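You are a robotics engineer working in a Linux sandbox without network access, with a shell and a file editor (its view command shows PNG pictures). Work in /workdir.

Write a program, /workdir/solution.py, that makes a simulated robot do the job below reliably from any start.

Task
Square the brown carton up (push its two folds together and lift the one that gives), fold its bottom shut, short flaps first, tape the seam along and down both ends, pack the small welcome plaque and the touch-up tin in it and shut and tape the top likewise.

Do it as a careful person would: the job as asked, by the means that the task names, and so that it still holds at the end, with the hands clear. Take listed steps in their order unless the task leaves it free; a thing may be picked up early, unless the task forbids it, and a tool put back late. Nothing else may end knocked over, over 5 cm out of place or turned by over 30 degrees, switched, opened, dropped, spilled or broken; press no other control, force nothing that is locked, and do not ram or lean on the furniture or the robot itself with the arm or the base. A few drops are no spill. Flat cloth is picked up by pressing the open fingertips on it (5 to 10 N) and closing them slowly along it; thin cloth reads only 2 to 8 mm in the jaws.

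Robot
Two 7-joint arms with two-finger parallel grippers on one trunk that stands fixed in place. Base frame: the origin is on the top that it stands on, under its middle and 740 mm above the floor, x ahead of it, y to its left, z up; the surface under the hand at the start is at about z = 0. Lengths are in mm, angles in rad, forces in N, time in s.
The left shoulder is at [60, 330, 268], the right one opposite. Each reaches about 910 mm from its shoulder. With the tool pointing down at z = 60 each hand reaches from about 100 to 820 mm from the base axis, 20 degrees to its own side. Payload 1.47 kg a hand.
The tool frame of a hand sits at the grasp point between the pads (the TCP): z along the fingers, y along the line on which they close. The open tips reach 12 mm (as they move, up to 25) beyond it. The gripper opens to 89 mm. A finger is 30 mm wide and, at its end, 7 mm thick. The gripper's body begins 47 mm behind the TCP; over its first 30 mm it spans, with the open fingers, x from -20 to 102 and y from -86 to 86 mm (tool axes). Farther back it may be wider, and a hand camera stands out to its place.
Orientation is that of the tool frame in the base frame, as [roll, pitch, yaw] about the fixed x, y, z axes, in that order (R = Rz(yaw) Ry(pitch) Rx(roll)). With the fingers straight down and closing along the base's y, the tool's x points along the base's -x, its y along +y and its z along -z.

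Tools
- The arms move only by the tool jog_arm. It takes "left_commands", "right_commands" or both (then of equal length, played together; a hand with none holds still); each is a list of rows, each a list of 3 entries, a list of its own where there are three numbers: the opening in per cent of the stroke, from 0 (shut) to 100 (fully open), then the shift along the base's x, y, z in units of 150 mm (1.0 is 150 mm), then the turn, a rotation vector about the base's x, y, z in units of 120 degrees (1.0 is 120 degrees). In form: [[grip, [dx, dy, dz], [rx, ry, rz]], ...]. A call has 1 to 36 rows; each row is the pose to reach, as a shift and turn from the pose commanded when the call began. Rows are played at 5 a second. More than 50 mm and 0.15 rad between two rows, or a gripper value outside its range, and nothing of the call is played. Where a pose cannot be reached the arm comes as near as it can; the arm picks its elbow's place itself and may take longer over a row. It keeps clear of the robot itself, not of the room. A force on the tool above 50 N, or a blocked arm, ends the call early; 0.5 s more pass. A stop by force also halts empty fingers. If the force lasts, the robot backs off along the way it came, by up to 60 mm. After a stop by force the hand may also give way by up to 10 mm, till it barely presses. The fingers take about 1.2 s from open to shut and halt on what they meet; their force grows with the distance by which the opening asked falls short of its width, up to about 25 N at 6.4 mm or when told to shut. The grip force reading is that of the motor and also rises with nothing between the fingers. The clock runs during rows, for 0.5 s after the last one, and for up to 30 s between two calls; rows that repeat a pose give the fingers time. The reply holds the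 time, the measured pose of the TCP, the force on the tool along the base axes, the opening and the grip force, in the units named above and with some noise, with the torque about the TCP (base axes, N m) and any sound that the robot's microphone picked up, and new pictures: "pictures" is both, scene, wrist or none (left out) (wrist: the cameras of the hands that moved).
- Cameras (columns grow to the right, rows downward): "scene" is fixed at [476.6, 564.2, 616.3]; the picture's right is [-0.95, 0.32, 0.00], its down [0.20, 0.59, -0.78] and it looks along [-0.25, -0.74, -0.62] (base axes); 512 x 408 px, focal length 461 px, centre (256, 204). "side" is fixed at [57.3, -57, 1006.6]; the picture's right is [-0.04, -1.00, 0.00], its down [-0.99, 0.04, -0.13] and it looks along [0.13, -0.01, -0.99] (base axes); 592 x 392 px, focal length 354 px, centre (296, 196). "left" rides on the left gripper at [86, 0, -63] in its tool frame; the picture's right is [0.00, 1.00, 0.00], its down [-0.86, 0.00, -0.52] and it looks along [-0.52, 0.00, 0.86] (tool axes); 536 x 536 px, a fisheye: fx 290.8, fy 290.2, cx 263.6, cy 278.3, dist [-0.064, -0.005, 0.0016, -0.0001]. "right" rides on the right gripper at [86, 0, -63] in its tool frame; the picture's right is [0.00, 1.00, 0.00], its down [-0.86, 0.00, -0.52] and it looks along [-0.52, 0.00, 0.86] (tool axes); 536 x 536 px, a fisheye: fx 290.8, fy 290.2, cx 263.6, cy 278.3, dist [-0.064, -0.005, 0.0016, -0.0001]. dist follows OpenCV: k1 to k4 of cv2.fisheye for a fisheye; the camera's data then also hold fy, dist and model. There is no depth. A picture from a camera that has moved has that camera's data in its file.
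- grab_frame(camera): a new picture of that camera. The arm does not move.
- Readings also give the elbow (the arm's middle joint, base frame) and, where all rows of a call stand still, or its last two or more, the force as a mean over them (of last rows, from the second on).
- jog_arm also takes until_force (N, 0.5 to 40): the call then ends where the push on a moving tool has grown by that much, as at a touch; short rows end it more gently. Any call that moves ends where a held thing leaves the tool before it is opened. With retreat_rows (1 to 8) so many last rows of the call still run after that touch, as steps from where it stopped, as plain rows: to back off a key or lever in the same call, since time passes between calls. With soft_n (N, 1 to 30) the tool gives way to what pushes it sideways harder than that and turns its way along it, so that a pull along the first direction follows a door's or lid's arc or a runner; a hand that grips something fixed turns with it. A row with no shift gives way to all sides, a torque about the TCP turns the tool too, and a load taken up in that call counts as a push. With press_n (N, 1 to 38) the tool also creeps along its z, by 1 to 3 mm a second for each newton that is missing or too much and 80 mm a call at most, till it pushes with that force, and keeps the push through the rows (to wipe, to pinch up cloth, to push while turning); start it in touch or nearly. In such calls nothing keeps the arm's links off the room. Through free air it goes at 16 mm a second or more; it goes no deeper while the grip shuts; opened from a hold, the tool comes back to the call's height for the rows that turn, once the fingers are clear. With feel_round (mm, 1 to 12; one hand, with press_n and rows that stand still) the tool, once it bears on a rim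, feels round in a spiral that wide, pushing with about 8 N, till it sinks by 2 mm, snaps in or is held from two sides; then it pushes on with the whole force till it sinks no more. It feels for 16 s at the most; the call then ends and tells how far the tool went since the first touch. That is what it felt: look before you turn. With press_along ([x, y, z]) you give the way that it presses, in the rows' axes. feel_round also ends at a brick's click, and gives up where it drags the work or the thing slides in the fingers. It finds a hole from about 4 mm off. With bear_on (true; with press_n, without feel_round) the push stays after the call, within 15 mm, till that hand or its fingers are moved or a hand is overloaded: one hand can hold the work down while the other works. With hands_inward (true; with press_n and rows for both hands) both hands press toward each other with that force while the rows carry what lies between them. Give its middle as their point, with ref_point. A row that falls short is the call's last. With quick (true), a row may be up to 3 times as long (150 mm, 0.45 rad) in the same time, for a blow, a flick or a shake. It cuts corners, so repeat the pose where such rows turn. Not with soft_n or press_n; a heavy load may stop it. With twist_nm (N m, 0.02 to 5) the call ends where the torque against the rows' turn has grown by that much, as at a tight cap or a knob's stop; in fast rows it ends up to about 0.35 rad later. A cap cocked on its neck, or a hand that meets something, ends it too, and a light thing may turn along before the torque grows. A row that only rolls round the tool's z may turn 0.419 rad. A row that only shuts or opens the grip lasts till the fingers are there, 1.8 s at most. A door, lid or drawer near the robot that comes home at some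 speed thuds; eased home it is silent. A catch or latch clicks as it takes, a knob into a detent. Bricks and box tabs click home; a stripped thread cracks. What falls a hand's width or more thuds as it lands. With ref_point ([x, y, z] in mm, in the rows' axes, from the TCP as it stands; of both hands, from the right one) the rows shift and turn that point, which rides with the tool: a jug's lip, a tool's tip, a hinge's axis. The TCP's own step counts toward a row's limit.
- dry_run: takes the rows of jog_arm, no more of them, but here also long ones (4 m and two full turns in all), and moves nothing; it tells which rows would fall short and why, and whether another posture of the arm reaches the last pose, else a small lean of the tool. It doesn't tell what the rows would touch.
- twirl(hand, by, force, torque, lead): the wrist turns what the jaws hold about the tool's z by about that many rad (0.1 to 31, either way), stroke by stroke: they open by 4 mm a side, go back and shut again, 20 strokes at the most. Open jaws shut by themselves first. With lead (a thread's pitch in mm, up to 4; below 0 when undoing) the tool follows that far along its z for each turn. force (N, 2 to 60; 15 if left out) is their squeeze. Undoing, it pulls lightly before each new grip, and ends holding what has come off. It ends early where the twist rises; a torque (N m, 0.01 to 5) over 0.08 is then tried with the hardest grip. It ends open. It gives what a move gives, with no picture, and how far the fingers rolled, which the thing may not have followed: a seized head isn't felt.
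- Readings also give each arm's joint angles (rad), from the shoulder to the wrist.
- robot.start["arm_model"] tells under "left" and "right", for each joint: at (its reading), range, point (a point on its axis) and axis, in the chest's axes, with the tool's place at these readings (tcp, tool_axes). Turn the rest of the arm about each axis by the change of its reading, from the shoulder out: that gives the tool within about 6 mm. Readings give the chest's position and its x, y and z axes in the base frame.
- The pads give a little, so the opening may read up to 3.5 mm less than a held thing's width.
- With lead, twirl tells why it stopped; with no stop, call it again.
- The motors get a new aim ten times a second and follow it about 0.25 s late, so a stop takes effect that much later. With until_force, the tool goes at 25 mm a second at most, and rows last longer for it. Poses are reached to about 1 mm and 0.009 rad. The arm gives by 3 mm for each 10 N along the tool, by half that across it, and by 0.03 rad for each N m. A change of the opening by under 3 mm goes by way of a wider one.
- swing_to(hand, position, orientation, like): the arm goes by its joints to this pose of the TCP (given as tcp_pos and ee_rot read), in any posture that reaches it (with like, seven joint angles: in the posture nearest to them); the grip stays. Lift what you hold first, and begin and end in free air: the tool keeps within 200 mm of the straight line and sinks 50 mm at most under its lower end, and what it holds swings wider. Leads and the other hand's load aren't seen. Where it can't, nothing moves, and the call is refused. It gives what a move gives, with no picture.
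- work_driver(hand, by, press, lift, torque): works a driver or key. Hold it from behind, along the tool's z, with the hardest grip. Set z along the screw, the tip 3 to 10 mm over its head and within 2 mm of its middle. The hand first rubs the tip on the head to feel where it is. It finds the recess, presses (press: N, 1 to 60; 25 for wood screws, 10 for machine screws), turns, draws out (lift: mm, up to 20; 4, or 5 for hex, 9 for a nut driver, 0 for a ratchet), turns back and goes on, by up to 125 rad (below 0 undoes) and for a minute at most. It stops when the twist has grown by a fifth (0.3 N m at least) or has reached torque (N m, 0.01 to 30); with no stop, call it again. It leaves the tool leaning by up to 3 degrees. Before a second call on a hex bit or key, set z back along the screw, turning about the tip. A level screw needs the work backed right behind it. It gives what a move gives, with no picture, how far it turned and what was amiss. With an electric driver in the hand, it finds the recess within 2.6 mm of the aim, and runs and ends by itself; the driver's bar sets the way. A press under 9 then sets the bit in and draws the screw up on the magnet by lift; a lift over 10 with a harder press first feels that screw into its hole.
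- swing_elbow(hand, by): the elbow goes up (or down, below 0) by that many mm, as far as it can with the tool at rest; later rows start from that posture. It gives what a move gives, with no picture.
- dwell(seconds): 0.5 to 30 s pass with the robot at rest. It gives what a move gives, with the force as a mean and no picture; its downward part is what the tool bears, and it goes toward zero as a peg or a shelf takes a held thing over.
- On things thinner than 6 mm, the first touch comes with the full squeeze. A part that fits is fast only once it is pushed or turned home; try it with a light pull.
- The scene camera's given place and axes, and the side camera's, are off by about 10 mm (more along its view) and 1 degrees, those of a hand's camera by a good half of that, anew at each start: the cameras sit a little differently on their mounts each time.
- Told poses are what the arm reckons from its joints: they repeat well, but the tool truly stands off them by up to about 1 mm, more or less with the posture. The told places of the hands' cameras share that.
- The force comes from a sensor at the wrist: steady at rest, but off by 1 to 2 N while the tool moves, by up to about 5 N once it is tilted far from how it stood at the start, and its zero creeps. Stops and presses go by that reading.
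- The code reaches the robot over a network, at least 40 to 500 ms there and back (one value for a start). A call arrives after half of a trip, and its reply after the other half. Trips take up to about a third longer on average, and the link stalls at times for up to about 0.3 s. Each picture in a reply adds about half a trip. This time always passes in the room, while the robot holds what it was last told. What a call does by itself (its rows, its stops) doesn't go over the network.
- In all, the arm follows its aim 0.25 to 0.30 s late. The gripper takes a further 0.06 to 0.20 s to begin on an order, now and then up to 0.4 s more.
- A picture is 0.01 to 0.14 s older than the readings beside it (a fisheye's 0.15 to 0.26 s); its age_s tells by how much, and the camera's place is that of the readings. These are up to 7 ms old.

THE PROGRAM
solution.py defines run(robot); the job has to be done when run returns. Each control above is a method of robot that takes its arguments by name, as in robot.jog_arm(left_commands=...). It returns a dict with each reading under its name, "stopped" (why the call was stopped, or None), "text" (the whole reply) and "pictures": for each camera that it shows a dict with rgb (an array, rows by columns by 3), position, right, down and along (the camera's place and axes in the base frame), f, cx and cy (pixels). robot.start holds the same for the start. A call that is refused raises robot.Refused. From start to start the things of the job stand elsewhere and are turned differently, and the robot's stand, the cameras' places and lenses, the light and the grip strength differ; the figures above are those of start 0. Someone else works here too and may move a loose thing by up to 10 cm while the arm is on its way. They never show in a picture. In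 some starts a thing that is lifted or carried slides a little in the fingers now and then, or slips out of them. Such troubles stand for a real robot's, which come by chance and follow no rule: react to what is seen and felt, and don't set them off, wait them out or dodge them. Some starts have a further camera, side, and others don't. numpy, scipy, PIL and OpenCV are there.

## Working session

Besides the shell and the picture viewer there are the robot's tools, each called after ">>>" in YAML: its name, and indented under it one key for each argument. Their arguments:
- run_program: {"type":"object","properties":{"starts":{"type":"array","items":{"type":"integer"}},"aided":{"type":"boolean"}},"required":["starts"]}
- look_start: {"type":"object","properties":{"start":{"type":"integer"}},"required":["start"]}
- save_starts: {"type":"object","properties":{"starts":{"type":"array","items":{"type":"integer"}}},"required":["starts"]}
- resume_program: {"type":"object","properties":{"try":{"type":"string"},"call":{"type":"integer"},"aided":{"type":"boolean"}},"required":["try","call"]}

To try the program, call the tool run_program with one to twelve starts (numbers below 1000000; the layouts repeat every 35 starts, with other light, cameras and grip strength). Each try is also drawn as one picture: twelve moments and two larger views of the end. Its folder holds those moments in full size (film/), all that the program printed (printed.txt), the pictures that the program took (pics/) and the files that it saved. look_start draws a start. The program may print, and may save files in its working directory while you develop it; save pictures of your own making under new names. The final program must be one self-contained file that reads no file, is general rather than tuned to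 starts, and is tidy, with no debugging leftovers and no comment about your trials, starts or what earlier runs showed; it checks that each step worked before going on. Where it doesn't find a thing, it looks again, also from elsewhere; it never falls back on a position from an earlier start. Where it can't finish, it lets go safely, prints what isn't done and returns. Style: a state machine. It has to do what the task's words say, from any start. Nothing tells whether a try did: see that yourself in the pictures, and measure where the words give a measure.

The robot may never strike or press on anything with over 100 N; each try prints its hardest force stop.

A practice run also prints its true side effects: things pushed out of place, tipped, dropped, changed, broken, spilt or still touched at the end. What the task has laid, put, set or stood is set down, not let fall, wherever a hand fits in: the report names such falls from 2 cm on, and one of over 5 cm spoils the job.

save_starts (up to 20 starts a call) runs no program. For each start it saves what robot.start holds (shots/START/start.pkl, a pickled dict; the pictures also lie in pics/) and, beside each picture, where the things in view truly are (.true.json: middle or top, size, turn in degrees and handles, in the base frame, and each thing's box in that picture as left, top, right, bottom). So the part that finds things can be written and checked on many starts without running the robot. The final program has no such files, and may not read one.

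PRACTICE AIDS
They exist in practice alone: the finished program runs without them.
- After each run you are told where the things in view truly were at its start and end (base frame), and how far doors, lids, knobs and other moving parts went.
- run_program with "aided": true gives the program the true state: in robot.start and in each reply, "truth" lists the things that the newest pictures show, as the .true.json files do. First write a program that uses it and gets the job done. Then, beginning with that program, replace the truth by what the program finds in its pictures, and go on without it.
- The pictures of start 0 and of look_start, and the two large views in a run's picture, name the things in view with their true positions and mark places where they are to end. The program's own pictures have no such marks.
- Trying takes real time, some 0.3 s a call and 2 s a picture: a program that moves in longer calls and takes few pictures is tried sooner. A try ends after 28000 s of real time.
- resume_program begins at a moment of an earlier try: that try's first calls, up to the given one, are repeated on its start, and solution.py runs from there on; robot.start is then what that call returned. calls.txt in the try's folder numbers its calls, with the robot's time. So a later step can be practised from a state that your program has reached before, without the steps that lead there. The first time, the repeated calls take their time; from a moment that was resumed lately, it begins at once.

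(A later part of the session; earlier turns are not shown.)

```bash
cd /workdir && ls src dev && wc -l src/*.py && cat src/10_geometry.py src/20_arms.py
```

```text
dev:
b.sh
begin.py
cam.py
dbg.py
e1.py
e2.py
e3.py
e4.py
e5.py
e6.py
fam.py
full.py
g.py
kin.py
l.py
l.sh
lib0.py
mj.py
mock.py
mont.py
np.py
off.py
p1.py
room.py
s.py
srch.py
steps.py
sub.py
summ.py
truth.pkl
v.py
w.py

src:
10_geometry.py
20_arms.py
30_rig.py
40_view.py
45_figures.py
58_things.py
60_square.py
61_turn.py
62_flaps.py
64_tape.py
66_pack.py
80_job.py
  117 src/10_geometry.py
  228 src/20_arms.py
  197 src/30_rig.py
  181 src/40_view.py
  101 src/45_figures.py
   64 src/58_things.py
   92 src/60_square.py
   53 src/61_turn.py
  112 src/62_flaps.py
  122 src/64_tape.py
   37 src/66_pack.py
  333 src/80_job.py
 1637 total
import re

import cv2
import numpy as np
from scipy import ndimage, optimize
from scipy.spatial.transform import Rotation

X, Y, Z = np.eye(3)
HANDS = LEFT, RIGHT = "left", "right"
SIDE = {LEFT: 1, RIGHT: -1}
OTHER = {LEFT: RIGHT, RIGHT: LEFT}


class Trouble(Exception):
    """A step did not work."""


class NoWay(Trouble):
    """An arm cannot get somewhere."""


def need(condition, complaint):
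    if not condition:
        raise Trouble(complaint)


# ---------------------------------------------------------------- geometry

def vec(*values):
    return np.array(values, float)


def norm(v):
    return np.linalg.norm(v, axis=-1)


def unit(v):
    v = np.asarray(v, float)
    return v / norm(v)[..., None]


def sind(degrees):
    return np.sin(np.radians(degrees))


def cosd(degrees):
    return np.cos(np.radians(degrees))


def wrap(degrees, period=360):
    return (degrees + period / 2) % period - period / 2


def turn(axis, degrees):
    return Rotation.from_rotvec(unit(axis) * np.radians(degrees)).as_matrix()


def rotvec(matrix):
    return Rotation.from_matrix(matrix).as_rotvec()


def axes(z, x):
    """The orientation with this z whose x lies as near to the given x as it can."""
    z = unit(z)
    x = unit(np.asarray(x, float) - z * np.dot(x, z))
    return np.column_stack([x, np.cross(z, x), z])


class Pose:
    """A rigid placement; `a @ b` chains placements, `a.at(points)` maps points."""

    def __init__(self, p=(0, 0, 0), R=np.eye(3)):
        self.p, self.R = np.array(p, float), np.array(R, float)

    @staticmethod
    def flat(x, y, yaw=0.0, z=0.0):
        return Pose((x, y, z), turn(Z, yaw))

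    @property
    def yaw(self):
        return np.degrees(np.arctan2(self.R[1, 0], self.R[0, 0]))

    def __matmul__(self, other):
        return Pose(self.at(other.p), self.R @ other.R)

    def at(self, points):
        return np.asarray(points, float) @ self.R.T + self.p

    def inverse(self):
        return Pose(-self.R.T @ self.p, self.R.T)

    def shifted(self, by):
        return Pose(self.p + by, self.R)

    def turned(self, R, about):
        return Pose(about + R @ (self.p - about), R @ self.R)

    def gap(self, other):
        return norm(other.p - self.p), norm(rotvec(other.R @ self.R.T))

    def toward(self, other, share):
        part = Rotation.from_rotvec(share * rotvec(other.R @ self.R.T)).as_matrix()
        return Pose(self.p + share * (other.p - self.p), part @ self.R)


def line(start, end, step=35.0, step_turn=0.13):
    """Poses after `start` up to `end`, no farther apart than the steps."""
    way, angle = start.gap(end)
    count = int(max(1, np.ceil(way / step), np.ceil(angle / step_turn)))
    return [start.toward(end, k / count) for k in range(1, count + 1)]


def placed(R, local, where):
    """The pose of orientation R that brings its own point `local` to `where`."""
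    return Pose(np.asarray(where, float) - R @ np.asarray(local, float), R)


# ---------------------------------------------------------------- the arms' shape and reach

LOW = vec(-3.054, -2.024, -3.054, -0.052, -3.054, -1.658, -3.054)
HIGH = vec(3.054, 2.059, 3.054, 3.159, 3.054, 3.106, 3.054)
# The postures in which steps begin: upper arm and wrist not flipped, so that the ways between them are short.
USUAL = vec(-2.5, -1.75, -1.8, 1.0, -1.8, 0.4, -2.85), vec(2.5, 1.4, 1.8, 3.1, 1.8, 2.6, 2.85)
LINKS = ((0, 0, 268), (-90, 0, 0), (90, 0, 293), (90, 52.5, 0),
         (90, 77.5, 342.5), (90, 0, 0), (-90, 76, 247))      # twist, length, offset
# Balls that cover an arm: link, centre in that link's frame, radius.
BALLS = np.array([
    (0, 0, 0, -45, 58), (0, 0, 45, -10, 58), (1, 0, -20, 85, 55), (1, 0, -85, 65, 58),
    (1, 0, -150, 15, 56), (2, 5, 0, -85, 52), (2, 40, 0, -20, 58), (2, 52, -45, 0, 52),
    (3, 10, -10, 75, 52), (3, 50, -60, 55, 55), (3, 77, -115, 10, 52),
    (4, 0, 0, -175, 48), (4, 0, 15, -120, 48), (4, 0, 55, -70, 42), (4, 0, 65, 0, 48),
    (5, 0, 0, 0, 48), (5, 40, 0, 0, 52), (6, 0, 0, -250, 44), (6, 0, 0, -205, 44),
    (6, 0, 0, -160, 46), (6, 0, 22, -115, 40), (6, 0, -22, -115, 40), (6, 0, 26, -70, 34),
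    (6, 0, -26, -70, 34), (6, -42, 0, -98, 27), (6, 52, 0, -103, 16), (6, 88, 0, -78, 22),
    (6, 0, 0, -20, 22), (6, 0, 0, 8, 17)], float)
JAW_BALLS = np.array([(0, 66, -62, 22), (0, -66, -62, 22), (0, 50, -25, 18), (0, -50, -25, 18),
                      (0, 48, -3, 15), (0, -48, -3, 15)], float)
CAMERA = Pose((86, 0, -63), turn(Y, -31.1))     # z: its view; x: up in its picture


def joint_signs(hand):
    """The left arm is the mirror image of the right one."""
    return vec(-SIDE[hand], 1, -SIDE[hand], -1, -SIDE[hand], 1, -SIDE[hand])


def link_frames(hand, q):
    """Origins (n, 7, 3) and axes (n, 7, 3, 3) of the links; the last is the tool."""
    angles = np.atleast_2d(q) * joint_signs(hand) + vec(0, 0, 0, np.pi, 0, 0, 0)
    count = len(angles)
    origins, frames = np.empty((count, 7, 3)), np.empty((count, 7, 3, 3))
    p = np.tile(vec(60, 330 * SIDE[hand], 0), (count, 1))
    x, y, z = (np.tile(axis, (count, 1)) for axis in (X, Y, Z))
    cosines, sines = np.cos(angles), np.sin(angles)
    for k, (twist, length, offset) in enumerate(LINKS):
        if twist:
            y, z = (z, -y) if twist > 0 else (-z, y)
        p = p + length * x + offset * z
        c, s = cosines[:, k, None], sines[:, k, None]
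        x, y = c * x + s * y, c * y - s * x
        origins[:, k] = p
        frames[:, k, :, 0], frames[:, k, :, 1], frames[:, k, :, 2] = x, y, z
    return origins, frames


def tool_pose(hand, q):
    origins, frames = link_frames(hand, q)
    return Pose(origins[0, 6], frames[0, 6])


def reach(hand, pose, q, rounds=6, ease=0.0):
    """Moves each posture in q to the tool pose; gives them and which got there."""
    q = np.atleast_2d(q).astype(float)
    for k in range(rounds + 1):
        origins, frames = link_frames(hand, q)
        error = np.hstack([(pose.p - origins[:, 6]) / 300,
                           rotvec(pose.R @ frames[:, 6].transpose(0, 2, 1))])
        there = norm(error) < 2e-3
        if k == rounds or (there.all() and not ease):
            return q, there
        spin = frames[..., 2] * joint_signs(hand)[:, None]
        slope = np.concatenate([np.cross(spin, origins[:, 6:] - origins) / 300, spin], 2)
        jacobian = slope.transpose(0, 2, 1)
        inverse = slope @ np.linalg.inv(jacobian @ slope + 1e-3 * np.eye(6))
        step = inverse @ error[..., None]
        if ease and k < rounds - 5:
            strain = ((2 * q - HIGH - LOW) / (HIGH - LOW)) ** 5
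            step -= ease * (np.eye(7) - inverse @ jacobian) @ strain[..., None]
        step = step[..., 0]
        step *= np.minimum(1, 0.5 / (np.abs(step).max(1, keepdims=True) + 1e-9))
        q = np.clip(q + step, LOW, HIGH)


def joint_room(q):
    return np.minimum(q - LOW, HIGH - q).min(-1)


def arm_balls(hand, q, extra):
    """Centres (n, m, 3), radii and links of an arm's balls with `extra` ones on its tool."""
    balls = np.vstack([BALLS, np.column_stack([np.full(len(extra), 6), extra])])
    links = balls[:, 0].astype(int)
    if hand == "left":
        balls[np.isin(links, (0, 2, 4)), 2] *= -1
        balls[np.isin(links, (1, 3, 5)), 3] *= -1
    origins, frames = link_frames(hand, q)
    centres = origins[:, links] + np.einsum("nmij,mj->nmi", frames[:, links], balls[:, 1:4])
    return centres, balls[:, 4], links


class Block:
    """A box to keep clear of, between two corners in the frame `pose`."""

    def __init__(self, corner, opposite, pose=Pose()):
        corner, opposite = vec(*corner), vec(*opposite)
        self.to_local = (pose @ Pose((corner + opposite) / 2)).inverse()
        self.half = np.abs(opposite - corner) / 2

    def distance(self, points):
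        over = np.abs(self.to_local.at(points)) - self.half
        return norm(np.maximum(over, 0)) + np.minimum(over.max(-1), 0)


MAST = [Block((-110, -32, 0), (65, 32, 118)), Block((-130, -70, 720), (45, 70, 900))]


def post_distance(points, x, y, height, radius):
    above = np.maximum(points[..., 2] - height, 0)
    return np.sqrt((points[..., 0] - x) ** 2 + (points[..., 1] - y) ** 2 + above ** 2) - radius


def ball_gaps(centres, radii, other_centres, other_radii):
    apart = norm(centres[:, :, None] - other_centres[:, None])
    return (apart - radii[:, None] - other_radii).min((1, 2))


class Space:
    """The free space of one arm: what it carries, the other arm and the room."""

    def __init__(self, hand, extra, other, blocks):
        self.hand, self.extra, self.other, self.blocks = hand, extra, other, blocks

    def gaps(self, q):
        """For each posture, the gaps to the table, to the arm itself and to each obstacle."""
        centres, radii, links = arm_balls(self.hand, q, self.extra)
        side, number, far = SIDE[self.hand], np.arange(len(links)), links >= 4
        table = (centres[:, links > 1, 2] - radii[links > 1]).min(1)
        itself = (post_distance(centres[:, far], 60, 330 * side, 200, 58) - np.maximum(radii[far], 35)).min(1)
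        for outer, inner, slack in ((number >= 13, links <= 1, 15), (number >= len(BALLS), links <= 3, 0),
                                    (links == 6, links <= 3, 15)):
            itself = np.minimum(itself, slack + ball_gaps(centres[:, outer], radii[outer],
                                                          centres[:, inner], radii[inner]))
        distances = [post_distance(centres, 0, 0, 1200, 28), post_distance(centres, 0, 0, 30, 52),
                     post_distance(centres, 60, -330 * side, 200, 58)]
        distances += [block.distance(centres) for block in MAST + self.blocks]
        gaps = [table, itself] + [(distance - radii)[:, links > 0].min(1) for distance in distances]
        if self.other is not None:
            gaps.append(ball_gaps(centres[:, links > 1], radii[links > 1], *self.other))
        return np.column_stack(gaps)

    def clearance(self, q, border=None):
        """The least gap in each posture; past the y of `border` is the other arm's room."""
        gaps = self.gaps(q)
        least = np.minimum(gaps[:, 0] + 35, gaps[:, 1:].min(1))
        if border is None:
            return least
        centres, radii, _ = arm_balls(self.hand, q, self.extra)
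        return np.minimum(least, 2 * (SIDE[self.hand] * (centres[..., 1] - border) - radii).min(1))

    def postures(self, poses, now, seeds, beside=None):
        """(merit, posture) at the first pose from which the arm follows them all, best first.
        `beside` has the poses that the other hand goes through meanwhile."""
        random = np.random.default_rng(0)
        q = np.vstack([now, now + random.normal(0, 0.5, (seeds // 4, 7)), random.uniform(*USUAL, (seeds, 7))])
        q, there = reach(self.hand, poses[0], np.clip(q, *USUAL), rounds=25, ease=0.08)
        first = q = q[there & (np.clip(q, *USUAL) == q).all(1)]
        if not len(q):
            return []
        room, clear, haste = joint_room(q), self.clearance(q), np.zeros(len(q))
        borders = [(a.p[1] + b.p[1]) / 2 for a, b in zip(poses, beside or ())] or [-2000 * SIDE[self.hand]] * len(poses)
        for k in range(1, len(poses)):
            way = line(poses[k - 1], poses[k], 25, 0.12)
            for pose, border in zip(way, np.linspace(borders[k - 1], borders[k], len(way) + 1)[1:]):
                moved, there = reach(self.hand, pose, q)
                haste = np.maximum(haste, np.abs(moved - q).max(1))
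                q = moved
                room = np.where(there, np.minimum(room, joint_room(q)), -1)
                clear = np.minimum(clear, self.clearance(q, border))
        merit = (4 * np.minimum(room, 0.4) + np.minimum(clear, 45) / 20 - 3 * np.maximum(haste - 0.2, 0)
                 - 0.15 * norm(first - now) - 0.1 * norm(first[:, [2, 4]]))
        usable = (room > 0.06) & (clear > 0) & (haste < 0.7)
        self.report = [(round(room[k], 2), round(clear[k]), round(haste[k], 2)) for k in np.argsort(-merit)[:2]]  # DEV
        return [(merit[k], first[k]) for k in np.argsort(-merit) if usable[k]]

    def raised(self, q):
        """Postures like q with the tool lifted, or drawn back and lifted."""
        pose = tool_pose(self.hand, q)
        tries = [reach(self.hand, pose.shifted(up * Z - back * pose.R[:, 2]), q, 12)
                 for up, back in ((70, 0), (50, 50), (160, 20))]
        return [moved[0] for moved, there in tries if there[0]]

    def way(self, start, end, random):
        """Postures that lead from start to end by straight, free stretches; or None."""
        given = self.gaps(np.array([start, end])) - 2
        wanted = vec(80, 45, 45, *[30] * (given.shape[1] - 4), 55)

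        def free(a, b):
            q = np.linspace(a, b, int(np.abs(b - a).max() / 0.06) + 2)
            eased = np.minimum(given[0] + np.outer(norm(q - start), wanted), given[1] + np.outer(norm(q - end), wanted))
            return (self.gaps(q) >= np.minimum(wanted, eased)).all()

        def shortened(path):
            short = [start]
            while path:
                k = next(k for k in range(len(path) - 1, -1, -1) if k == 0 or free(short[-1], path[k]))
                short.append(path[k])
                path = path[k + 1:]
            return short

        if free(start, end):
            return [end]
        trees, found = ([[start]], [[end]]), []
        aims = self.raised(start) + self.raised(end)
        for attempt in range(900):
            if len(found) > 3 or (found and attempt > 60):
                break
            if attempt < len(aims):
                aim = aims[attempt]
            else:
                aim = start + random.random() * (end - start) + random.normal(0, 0.3 + attempt / 300, 7)
                aim = np.clip(aim, USUAL[0] + 0.2, USUAL[1] - 0.4)
                if (self.gaps(aim) < wanted).any():
                    continue
            joined = []
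            for tree in trees:
                nearest = sorted(tree, key=lambda path: norm(path[-1] - aim) + 0.3 * len(path))[:2]
                path = next((path for path in nearest if free(path[-1], aim)), None)
                if path is not None:
                    tree.append(path + [aim])
                    joined.append(path)
            if len(joined) == 2:
                found.append(shortened(joined[0][1:] + [aim] + joined[1][::-1]))
        if not found:
            return None
        return min(found, key=lambda path: norm(np.diff(path, axis=0)).sum() + 0.5 * len(path))[1:]
```

```bash
cd /workdir && cat src/30_rig.py src/40_view.py
```

```text
# ---------------------------------------------------------------- moving the robot

class Rig:
    """The robot's controls in terms of poses, with what has to be kept clear of."""

    def __init__(self, robot):
        self.robot, self.reply = robot, robot.start
        self.aim = {hand: self.pose(hand) for hand in HANDS}
        self.grip = {hand: min(100.0, self.width(hand) / 0.888) for hand in HANDS}
        self.load = {hand: np.zeros((0, 4)) for hand in HANDS}
        self.mounts = {hand: np.zeros(6) for hand in HANDS}
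        self.blocks = {}
        self.sounds = []
        self.random = np.random.default_rng(1)

    def note(self, reply):
        self.reply = reply
        for told in reply["text"].splitlines():
            if told.startswith("heard:"):
                self.sounds += [sound.strip() for sound in told[6:].split(",")]

    def pose(self, hand):
        R = Rotation.from_euler("xyz", self.reply[hand + "_ee_rot"]).as_matrix()
        return Pose(self.reply[hand + "_tcp_pos"], R)

    def joints(self, hand):
        return vec(*self.reply[hand + "_joint angles"])

    def width(self, hand):
        return self.reply[hand + "_gripper_width"]

    def force(self, hand):
        return vec(*self.reply.get(hand + "_mean force", self.reply[hand + "_force"]))

    def picture(self, camera):
        balls = [POSTS]
        for hand in HANDS:
            centres, radii, _ = arm_balls(hand, self.joints(hand), self.tool_balls(hand))
            balls.append(np.delete(np.column_stack([centres[0], radii]), [len(BALLS) - 2, len(BALLS) - 1], 0))
        return View(self.robot.grab_frame(camera=camera)["pictures"][camera], self.mounts[camera], np.vstack(balls))

    def look(self, *hands):
        self.rest()
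        return [self.picture(hand) for hand in hands]

    def look_from(self, poses):
        self.travel_both({hand: [pose] for hand, pose in poses.items()})
        return self.look(*poses)

    def tool_balls(self, hand):
        jaws = JAW_BALLS * vec(1, 0.3 + 0.007 * self.grip[hand], 1, 1)
        return np.vstack([jaws, self.load[hand]])

    def space(self, hand, ignore=(), alone=False):
        other = OTHER[hand]
        centres, radii, _ = arm_balls(other, self.joints(other), self.tool_balls(other))
        blocks = [block for name, some in self.blocks.items() if name not in ignore for block in some]
        return Space(hand, self.tool_balls(hand), None if alone else (centres, radii), blocks)

    def merely_let_go(self):
        """Whether the last call ended only because an empty hand left what it was touching."""
        return any(f"({hand} hand): the held thing left" in self.reply["text"] and not len(self.load[hand])
                   for hand in HANDS)

    def jog(self, paths, **options):
        """One call with a row for each pose; tells whether the hands got to the last."""
        starts = dict(self.aim)
        rows = {hand + "_commands": [[float(self.grip[hand]), ((pose.p - starts[hand].p) / 150).tolist(),
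                                      (rotvec(pose.R @ starts[hand].R.T) / np.radians(120)).tolist()]
                                     for pose in path] for hand, path in paths.items()}
        self.note(self.robot.jog_arm(**rows, **options))
        self.aim.update({hand: path[-1] for hand, path in paths.items()})
        astray = [hand for hand in HANDS if self.reply["stopped"]
                  or np.any(np.array(self.aim[hand].gap(self.pose(hand))) > (16, 0.12))]
        for hand in astray:
            self.aim[hand] = now = self.pose(hand)
            if hand in paths and "on the row's line" in self.reply["text"]:
                way = [pose for a, b in zip([starts[hand]] + paths[hand], paths[hand])
                       for pose in line(a, b, 0.3, 0.003)]
                self.aim[hand] = min(way, key=lambda pose: np.dot(pose.gap(now), (1, 20)))
        return not astray

    def play(self, paths, grips=None, **options):
        """Plays equally long lists of poses, one a hand; tells whether they ran to their end."""
        self.grip.update(grips or {})
        while all(paths.values()):
            lead = max(len(line(self.aim[hand], path[0], 45, 0.145)) for hand, path in paths.items())
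            paths = {hand: [self.aim[hand].toward(path[0], k / lead) for k in range(1, lead)] + path
                     for hand, path in paths.items()}
            played = 36
            if not self.jog({hand: path[:played] for hand, path in paths.items()}, **options):
                if not self.merely_let_go():
                    return False
                row = re.search(r"in row (\d+)", self.reply["text"])
                played = int(row[1]) - 1 if row else min(36, *map(len, paths.values())) - 1
            paths = {hand: path[played:] for hand, path in paths.items()}
        return True

    def move(self, hand, *poses, step=35.0, grip=None, **options):
        """One hand goes straight from pose to pose."""
        path = [self.aim[hand]]
        for pose in poses:
            path += line(path[-1], pose, step)
        return self.play({hand: path[1:]}, None if grip is None else {hand: grip}, **options)

    def move_both(self, poses, step=35.0, grips=None, **options):
        count = max(len(line(self.aim[hand], pose, step)) for hand, pose in poses.items())
        return self.play({hand: [self.aim[hand].toward(pose, k / count) for k in range(1, count + 1)]
                          for hand, pose in poses.items()}, grips, **options)

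    def shift(self, hand, by, **options):
        return self.move(hand, self.aim[hand].shifted(by), **options)

    def set_grip(self, hand, opening):
        self.play({hand: [self.aim[hand]]}, {hand: opening})

    def set_grips(self, left, right):
        if (left, right) != (self.grip[LEFT], self.grip[RIGHT]):
            self.move_both(self.aim, grips={LEFT: left, RIGHT: right})

    def bear(self, hand, along, force, zero, farthest=14):
        """Edges on until the hand pushes with this force; tells whether it does."""
        gone = 0
        for _ in range(10):
            lack = force + (self.force(hand) - zero) @ along
            if abs(lack) < 0.15 * force:
                return True
            step = np.clip(lack / 3, -5, 5)
            gone += step
            if gone > farthest:
                break
            self.shift(hand, step * along, step=2.5)
        return False

    def rest(self, seconds=0.5):
        self.note(self.robot.dwell(seconds=seconds))

    def swing(self, hand, q, halvings=1):
        """Goes straight in the joints to posture q, in parts that keep the tool near its chord;
        tells whether the arm took that posture."""
        start = self.joints(hand)
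        tips = link_frames(hand, np.linspace(start, q, 12))[0][:, 6]
        tame = (norm(tips - np.linspace(tips[0], tips[-1], 12)).max() < 120
                and tips[:, 2].min() > tips[[0, -1], 2].min() - 30)
        if tame:
            pose = tool_pose(hand, q)
            try:
                self.note(self.robot.swing_to(
                    hand=hand, position=pose.p.tolist(), like=q.tolist(),
                    orientation=Rotation.from_matrix(pose.R).as_euler("xyz").tolist()))
            except self.robot.Refused:
                if not halvings:
                    return False
                halvings -= 1
            else:
                self.aim[hand] = pose
                if not self.reply["stopped"]:
                    log("DEVIATES", hand, start, q, self.joints(hand)) if np.abs(self.joints(hand) - q).max() > 0.15 else 0  # DEV
                    return np.abs(self.joints(hand) - q).max() < 0.3
                self.aim = {either: self.pose(either) for either in HANDS}
                need(self.merely_let_go(), f"the {hand} arm was stopped on its way")
                return self.swing(hand, q, halvings)
        return self.swing(hand, (start + q) / 2, halvings) and self.swing(hand, q, halvings)

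    def travel(self, hand, *courses, ignore=(), alone=False, beside=None):
        """Goes by a free way to the first pose of one of the courses, in a posture that suits
        its later poses. Earlier courses are preferred. Gives the number of the one taken."""
        along, space, now = self.space(hand, ignore, alone), self.space(hand), self.joints(hand)
        if len(courses[0]) == 1 and np.all(np.array(self.aim[hand].gap(courses[0][0])) < (12, 0.05)):
            return 0
        for seeds in (40 + 60 // len(courses), 240):
            choices = []
            for number, course in enumerate(courses):
                found = [(merit - 0.04 * number, number, q) for merit, q in along.postures(course, now, seeds, beside)]
                choices += [choice for choice in found if space.clearance(choice[2])[0] > -5][:3]
                if choices and max(choice[0] for choice in choices) > 3.4 - 0.06 * number:
                    break
            for _, number, q in sorted(choices, key=lambda choice: -choice[0])[:6]:
                way = space.way(self.joints(hand), q, self.random)
                if way and all(self.swing(hand, stop) for stop in way):
                    return number
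        raise NoWay(f"the {hand} arm finds no way to {courses[0][0].p.round()}")

    def travel_both(self, courses, ignore=()):
        """Each hand goes to the first pose of its course; one that finds no way lets the other go first."""
        def go(hand):
            self.travel(hand, courses[hand], ignore=ignore, alone=True, beside=courses.get(OTHER[hand]))

        first, *second = courses
        try:
            go(first)
        except NoWay:
            second.append(first)
        for hand in second:
            go(hand)


# ---------------------------------------------------------------- pictures

POSTS = np.array([(0, 0, z, 30) for z in range(120, 700, 35)] + [(0, 0, 25, 58), (0, 0, 70, 45)]
                 + [(x, 0, 90, 42) for x in (-80, -40, 0, 40)]
                 + [(60, y, z, 66 - z / 15) for y in (-330, 330) for z in range(0, 200, 40)], float)
MOUNT_DOUBT = vec(6, 6, 6, 0.01, 0.01, 0.01)        # how far a hand camera may sit off its told place


class View:
    """A hand camera's picture, with the balls of the robot that stand in it."""

    def __init__(self, picture, mount, balls):
        rgb = np.asarray(picture["rgb"], np.float32)
        self.mount, self.light = mount, np.log(cv2.GaussianBlur(rgb, (0, 0), 0.7) + 6)
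        self.told = Pose(picture["position"], np.column_stack([picture[k] for k in ("right", "down", "along")]))
        self.centre, self.focal = vec(picture["cx"], picture["cy"]), vec(picture["f"], picture["fy"])
        self.bend = np.append(picture["dist"][::-1], 1)
        self.balls = balls[norm(balls[:, :3] - self.told.p) > balls[:, 3] + 15]

    @property
    def pose(self):
        return self.told @ Pose(self.mount[:3], Rotation.from_rotvec(self.mount[3:]).as_matrix())

    def pixels(self, points):
        local = self.pose.inverse().at(points)
        aside = norm(local[..., :2]) + 1e-9
        angle = np.minimum(np.arctan2(aside, local[..., 2]), 1.6)
        return self.centre + self.focal * local[..., :2] * (angle * np.polyval(self.bend, angle ** 2) / aside)[..., None]

    def holds(self, pixels):
        size = vec(*self.light.shape[1::-1])
        return (np.abs(pixels - size / 2) < size / 2 - 4).all(-1) & (norm((pixels - self.centre) / self.focal) < 0.98)

    def sees(self, points):
        rays, centres = points - self.pose.p, self.balls[:, :3] - self.pose.p
        nearest = np.clip(unit(rays) @ centres.T, 0, norm(rays)[..., None])
        miss = norm(centres) ** 2 - 2 * nearest * (unit(rays) @ centres.T) + nearest ** 2
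        return self.holds(self.pixels(points)) & (miss > self.balls[:, 3] ** 2).all(-1)

    def tint(self, colour, pixels):
        """How strongly these pixels show a colour, given as weights of log red, green and blue."""
        return ndimage.map_coordinates(self.light @ colour, np.moveaxis(pixels, -1, 0)[::-1], order=1, mode="nearest")


def cuboid(corner, opposite):
    return np.stack(np.meshgrid(*zip(corner, opposite)), -1).reshape(-1, 3).astype(float)


def disc(x, y, z, radius):
    return np.array([(x + radius * cosd(a), y + radius * sind(a), z) for a in range(0, 360, 15)])


def bounds(parts):
    return np.vstack(parts).min(0), np.vstack(parts).max(0)


class Figure:
    """A thing as it shows: convex parts of one colour. Its values are x, y, yaw and those that
    `build` makes the parts from; `doubt` tells how far off each may be."""

    def __init__(self, colour, build, pose=Pose(), values=(), doubt=()):
        self.colour, self.build = colour, build
        self.values, self.doubt = vec(*pose.p[:2], pose.yaw, *values), vec(40, 40, 15, *doubt)
        self.match = self.seen = 0.0

    @property
    def pose(self):
        return Pose.flat(*self.values[:3])

    def corners(self, values):
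        return Pose.flat(*values[:3]).at(np.vstack(self.build(*values[3:])))

    def outline(self, view):
        """Visible points of the outline as weights of the corners, and their normals in the picture,
        a pixel long or, close by, as long as a mm and a half."""
        corners = self.corners(self.values)
        rays = (corners - view.pose.p) @ axes(corners.mean(0) - view.pose.p, view.pose.R[:, 0])
        flat = (300 * rays[:, :2] / np.maximum(rays[:, 2:], 1)).astype(np.float32)
        firsts = np.cumsum([0] + [len(part) for part in self.build(*self.values[3:])])
        rims = [first + cv2.convexHull(flat[first:last], returnPoints=False)[:, 0]
                for first, last in zip(firsts, firsts[1:])]
        weights, tangents, pick = [], [], np.eye(len(corners))
        for rim in rims:
            for a, b in zip(rim, np.roll(rim, -1)):
                count = int(norm(flat[b] - flat[a]) / 6 + 0.8)
                for share in (np.arange(count) + 0.5) / max(count, 1):
                    weight = pick[a] + share * (pick[b] - pick[a])
                    x, y, depth = weight @ rays
                    beside = 300 * vec(x, y) / depth + 3 * unit(flat[b] - flat[a])[::-1] * (1, -1)
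                    if all(cv2.pointPolygonTest(flat[other], beside, True) < -2 for other in rims):
                        weights.append(weight)
                        tangents.append(unit(corners[b] - corners[a]))
        weights = np.reshape(weights, (-1, len(corners)))
        points = weights @ corners
        shown = view.sees(points)
        ahead = view.pixels(points + np.reshape(tangents, (-1, 3))) - view.pixels(points)
        normals = unit(ahead)[:, ::-1] * (1, -1) * np.maximum(1, 450 / norm(points - view.pose.p))[:, None]
        return weights[shown], normals[shown]


def find_edges(view, colour, pixels, normals, span):
    """How far along each normal the colour ends, and whether it does."""
    steps = np.arange(-span - 4, span + 4.1, 0.25)
    probes = pixels[:, None] + steps[:, None] * normals[:, None]
    fall = -14 * ndimage.gaussian_filter1d(view.tint(colour, probes), 4, order=1) * view.holds(probes)
    peak = (fall == ndimage.maximum_filter1d(fall, 9)) & (fall > 0.25) & (np.abs(steps) <= span)
    best = (peak * np.minimum(fall, 0.7) * np.exp(-0.7 * (steps / span) ** 2)).argmax(1)
    return steps[best], peak.any(1)


def fit(figures, views, spans=(18, 10, 6, 4), mounts=()):
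    """Moves the figures' outlines onto the edges in the views, correcting these camera mounts too."""
    unknowns = [(figure.values, figure.values.copy(), figure.doubt) for figure in figures]
    unknowns += [(mount, np.zeros(6), MOUNT_DOUBT) for mount in mounts]

    def outline_pixels():
        corners = {figure: figure.corners(figure.values) for figure in figures}
        return [view.pixels(weights @ corners[figure]) for figure, view, weights, _ in outlines]

    for span in spans:
        outlines = [(figure, view, *figure.outline(view)) for figure in figures for view in views]
        pixels = outline_pixels()
        offsets, found = map(np.concatenate, zip(*[find_edges(view, figure.colour, some, normals, span)
                                                   for (figure, view, _, normals), some in zip(outlines, pixels)]))
        pixels, normals, slopes = np.vstack(pixels), np.vstack([outline[3] for outline in outlines]), []
        for values, _, doubt in unknowns:
            for nudge in np.diag(doubt / 100):
                values += nudge
                slopes.append(100 * ((np.vstack(outline_pixels()) - pixels) * normals).sum(1) / norm(normals) ** 2)
                values -= nudge
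        slopes, left = np.array(slopes), offsets
        strain = np.concatenate([(values - expected) / doubt for values, expected, doubt in unknowns])
        for scale in np.geomspace(span, span / 5, 6):
            trust = 0.3 * found / (1 + (left / scale) ** 2)
            step = np.linalg.solve(slopes * trust @ slopes.T + np.eye(len(slopes)), slopes * trust @ offsets - strain)
            left = offsets - step @ slopes
        for values, _, doubt in unknowns:
            values += step[:len(values)] * doubt
            step = step[len(values):]
    for figure in figures:
        own = np.concatenate([np.full(len(weights), other is figure) for other, _, weights, _ in outlines])
        figure.seen = own.sum()
        figure.match = (own & found & (np.abs(left) < 2)).sum() / max(own.sum(), 1)


CELL = 4
GROUND = np.stack(np.meshgrid(np.arange(-360, 700, CELL), np.arange(-780, 780, CELL), [0], indexing="ij"), -1)[:, :, 0]


def search(figure, views, yaws, taken, count=5):
    """The likeliest poses of a low thing, from the views laid over each other on its top's level."""
    parts = figure.build(*figure.values[3:])
    points = GROUND + np.vstack(parts)[:, 2].max() * Z
    shown = sights = np.zeros(points.shape[:2])
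    for view in views:
        seen, tint = view.sees(points), view.tint(figure.colour, view.pixels(points))
        if seen.any():
            shown, sights = shown + seen * np.clip(tint - np.median(tint[seen]), 0, 1), sights + seen
    shown, seen = np.float32(shown / (sights + 0.5)), np.float32(sights > 0)
    half, scores = int(norm(np.vstack(parts)[:, :2]).max() / CELL) + 8, []
    for yaw in yaws:
        inside = np.zeros((2 * half + 1,) * 2, np.float32)
        for part in parts:
            cells = np.round((part @ turn(Z, yaw).T)[:, 1::-1] / CELL + half).astype(np.int32)
            cv2.fillConvexPoly(inside, cv2.convexHull(cells), 1)
        around = np.float32(np.abs(ndimage.distance_transform_edt(1 - inside) - 3.5) < 2)
        inner, outer = (cv2.filter2D(shown, -1, mask) / np.maximum(cv2.filter2D(seen, -1, mask), 0.7 * mask.sum())
                        for mask in (inside, around))
        scores.append(inner - outer)
    best, poses = np.max(scores, 0), []
    for block in taken:
        best[block.distance(GROUND) < 15] = 0
    for _ in range(count):
        cell = np.unravel_index(best.argmax(), best.shape)
        if best[cell] > 0.12:
            poses.append(Pose.flat(*GROUND[cell][:2], yaws[np.argmax([score[cell] for score in scores])]))
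            poses[-1].score = best[cell]  # DEV
        best[norm(GROUND - GROUND[cell]) < 60] = 0
    return poses
```

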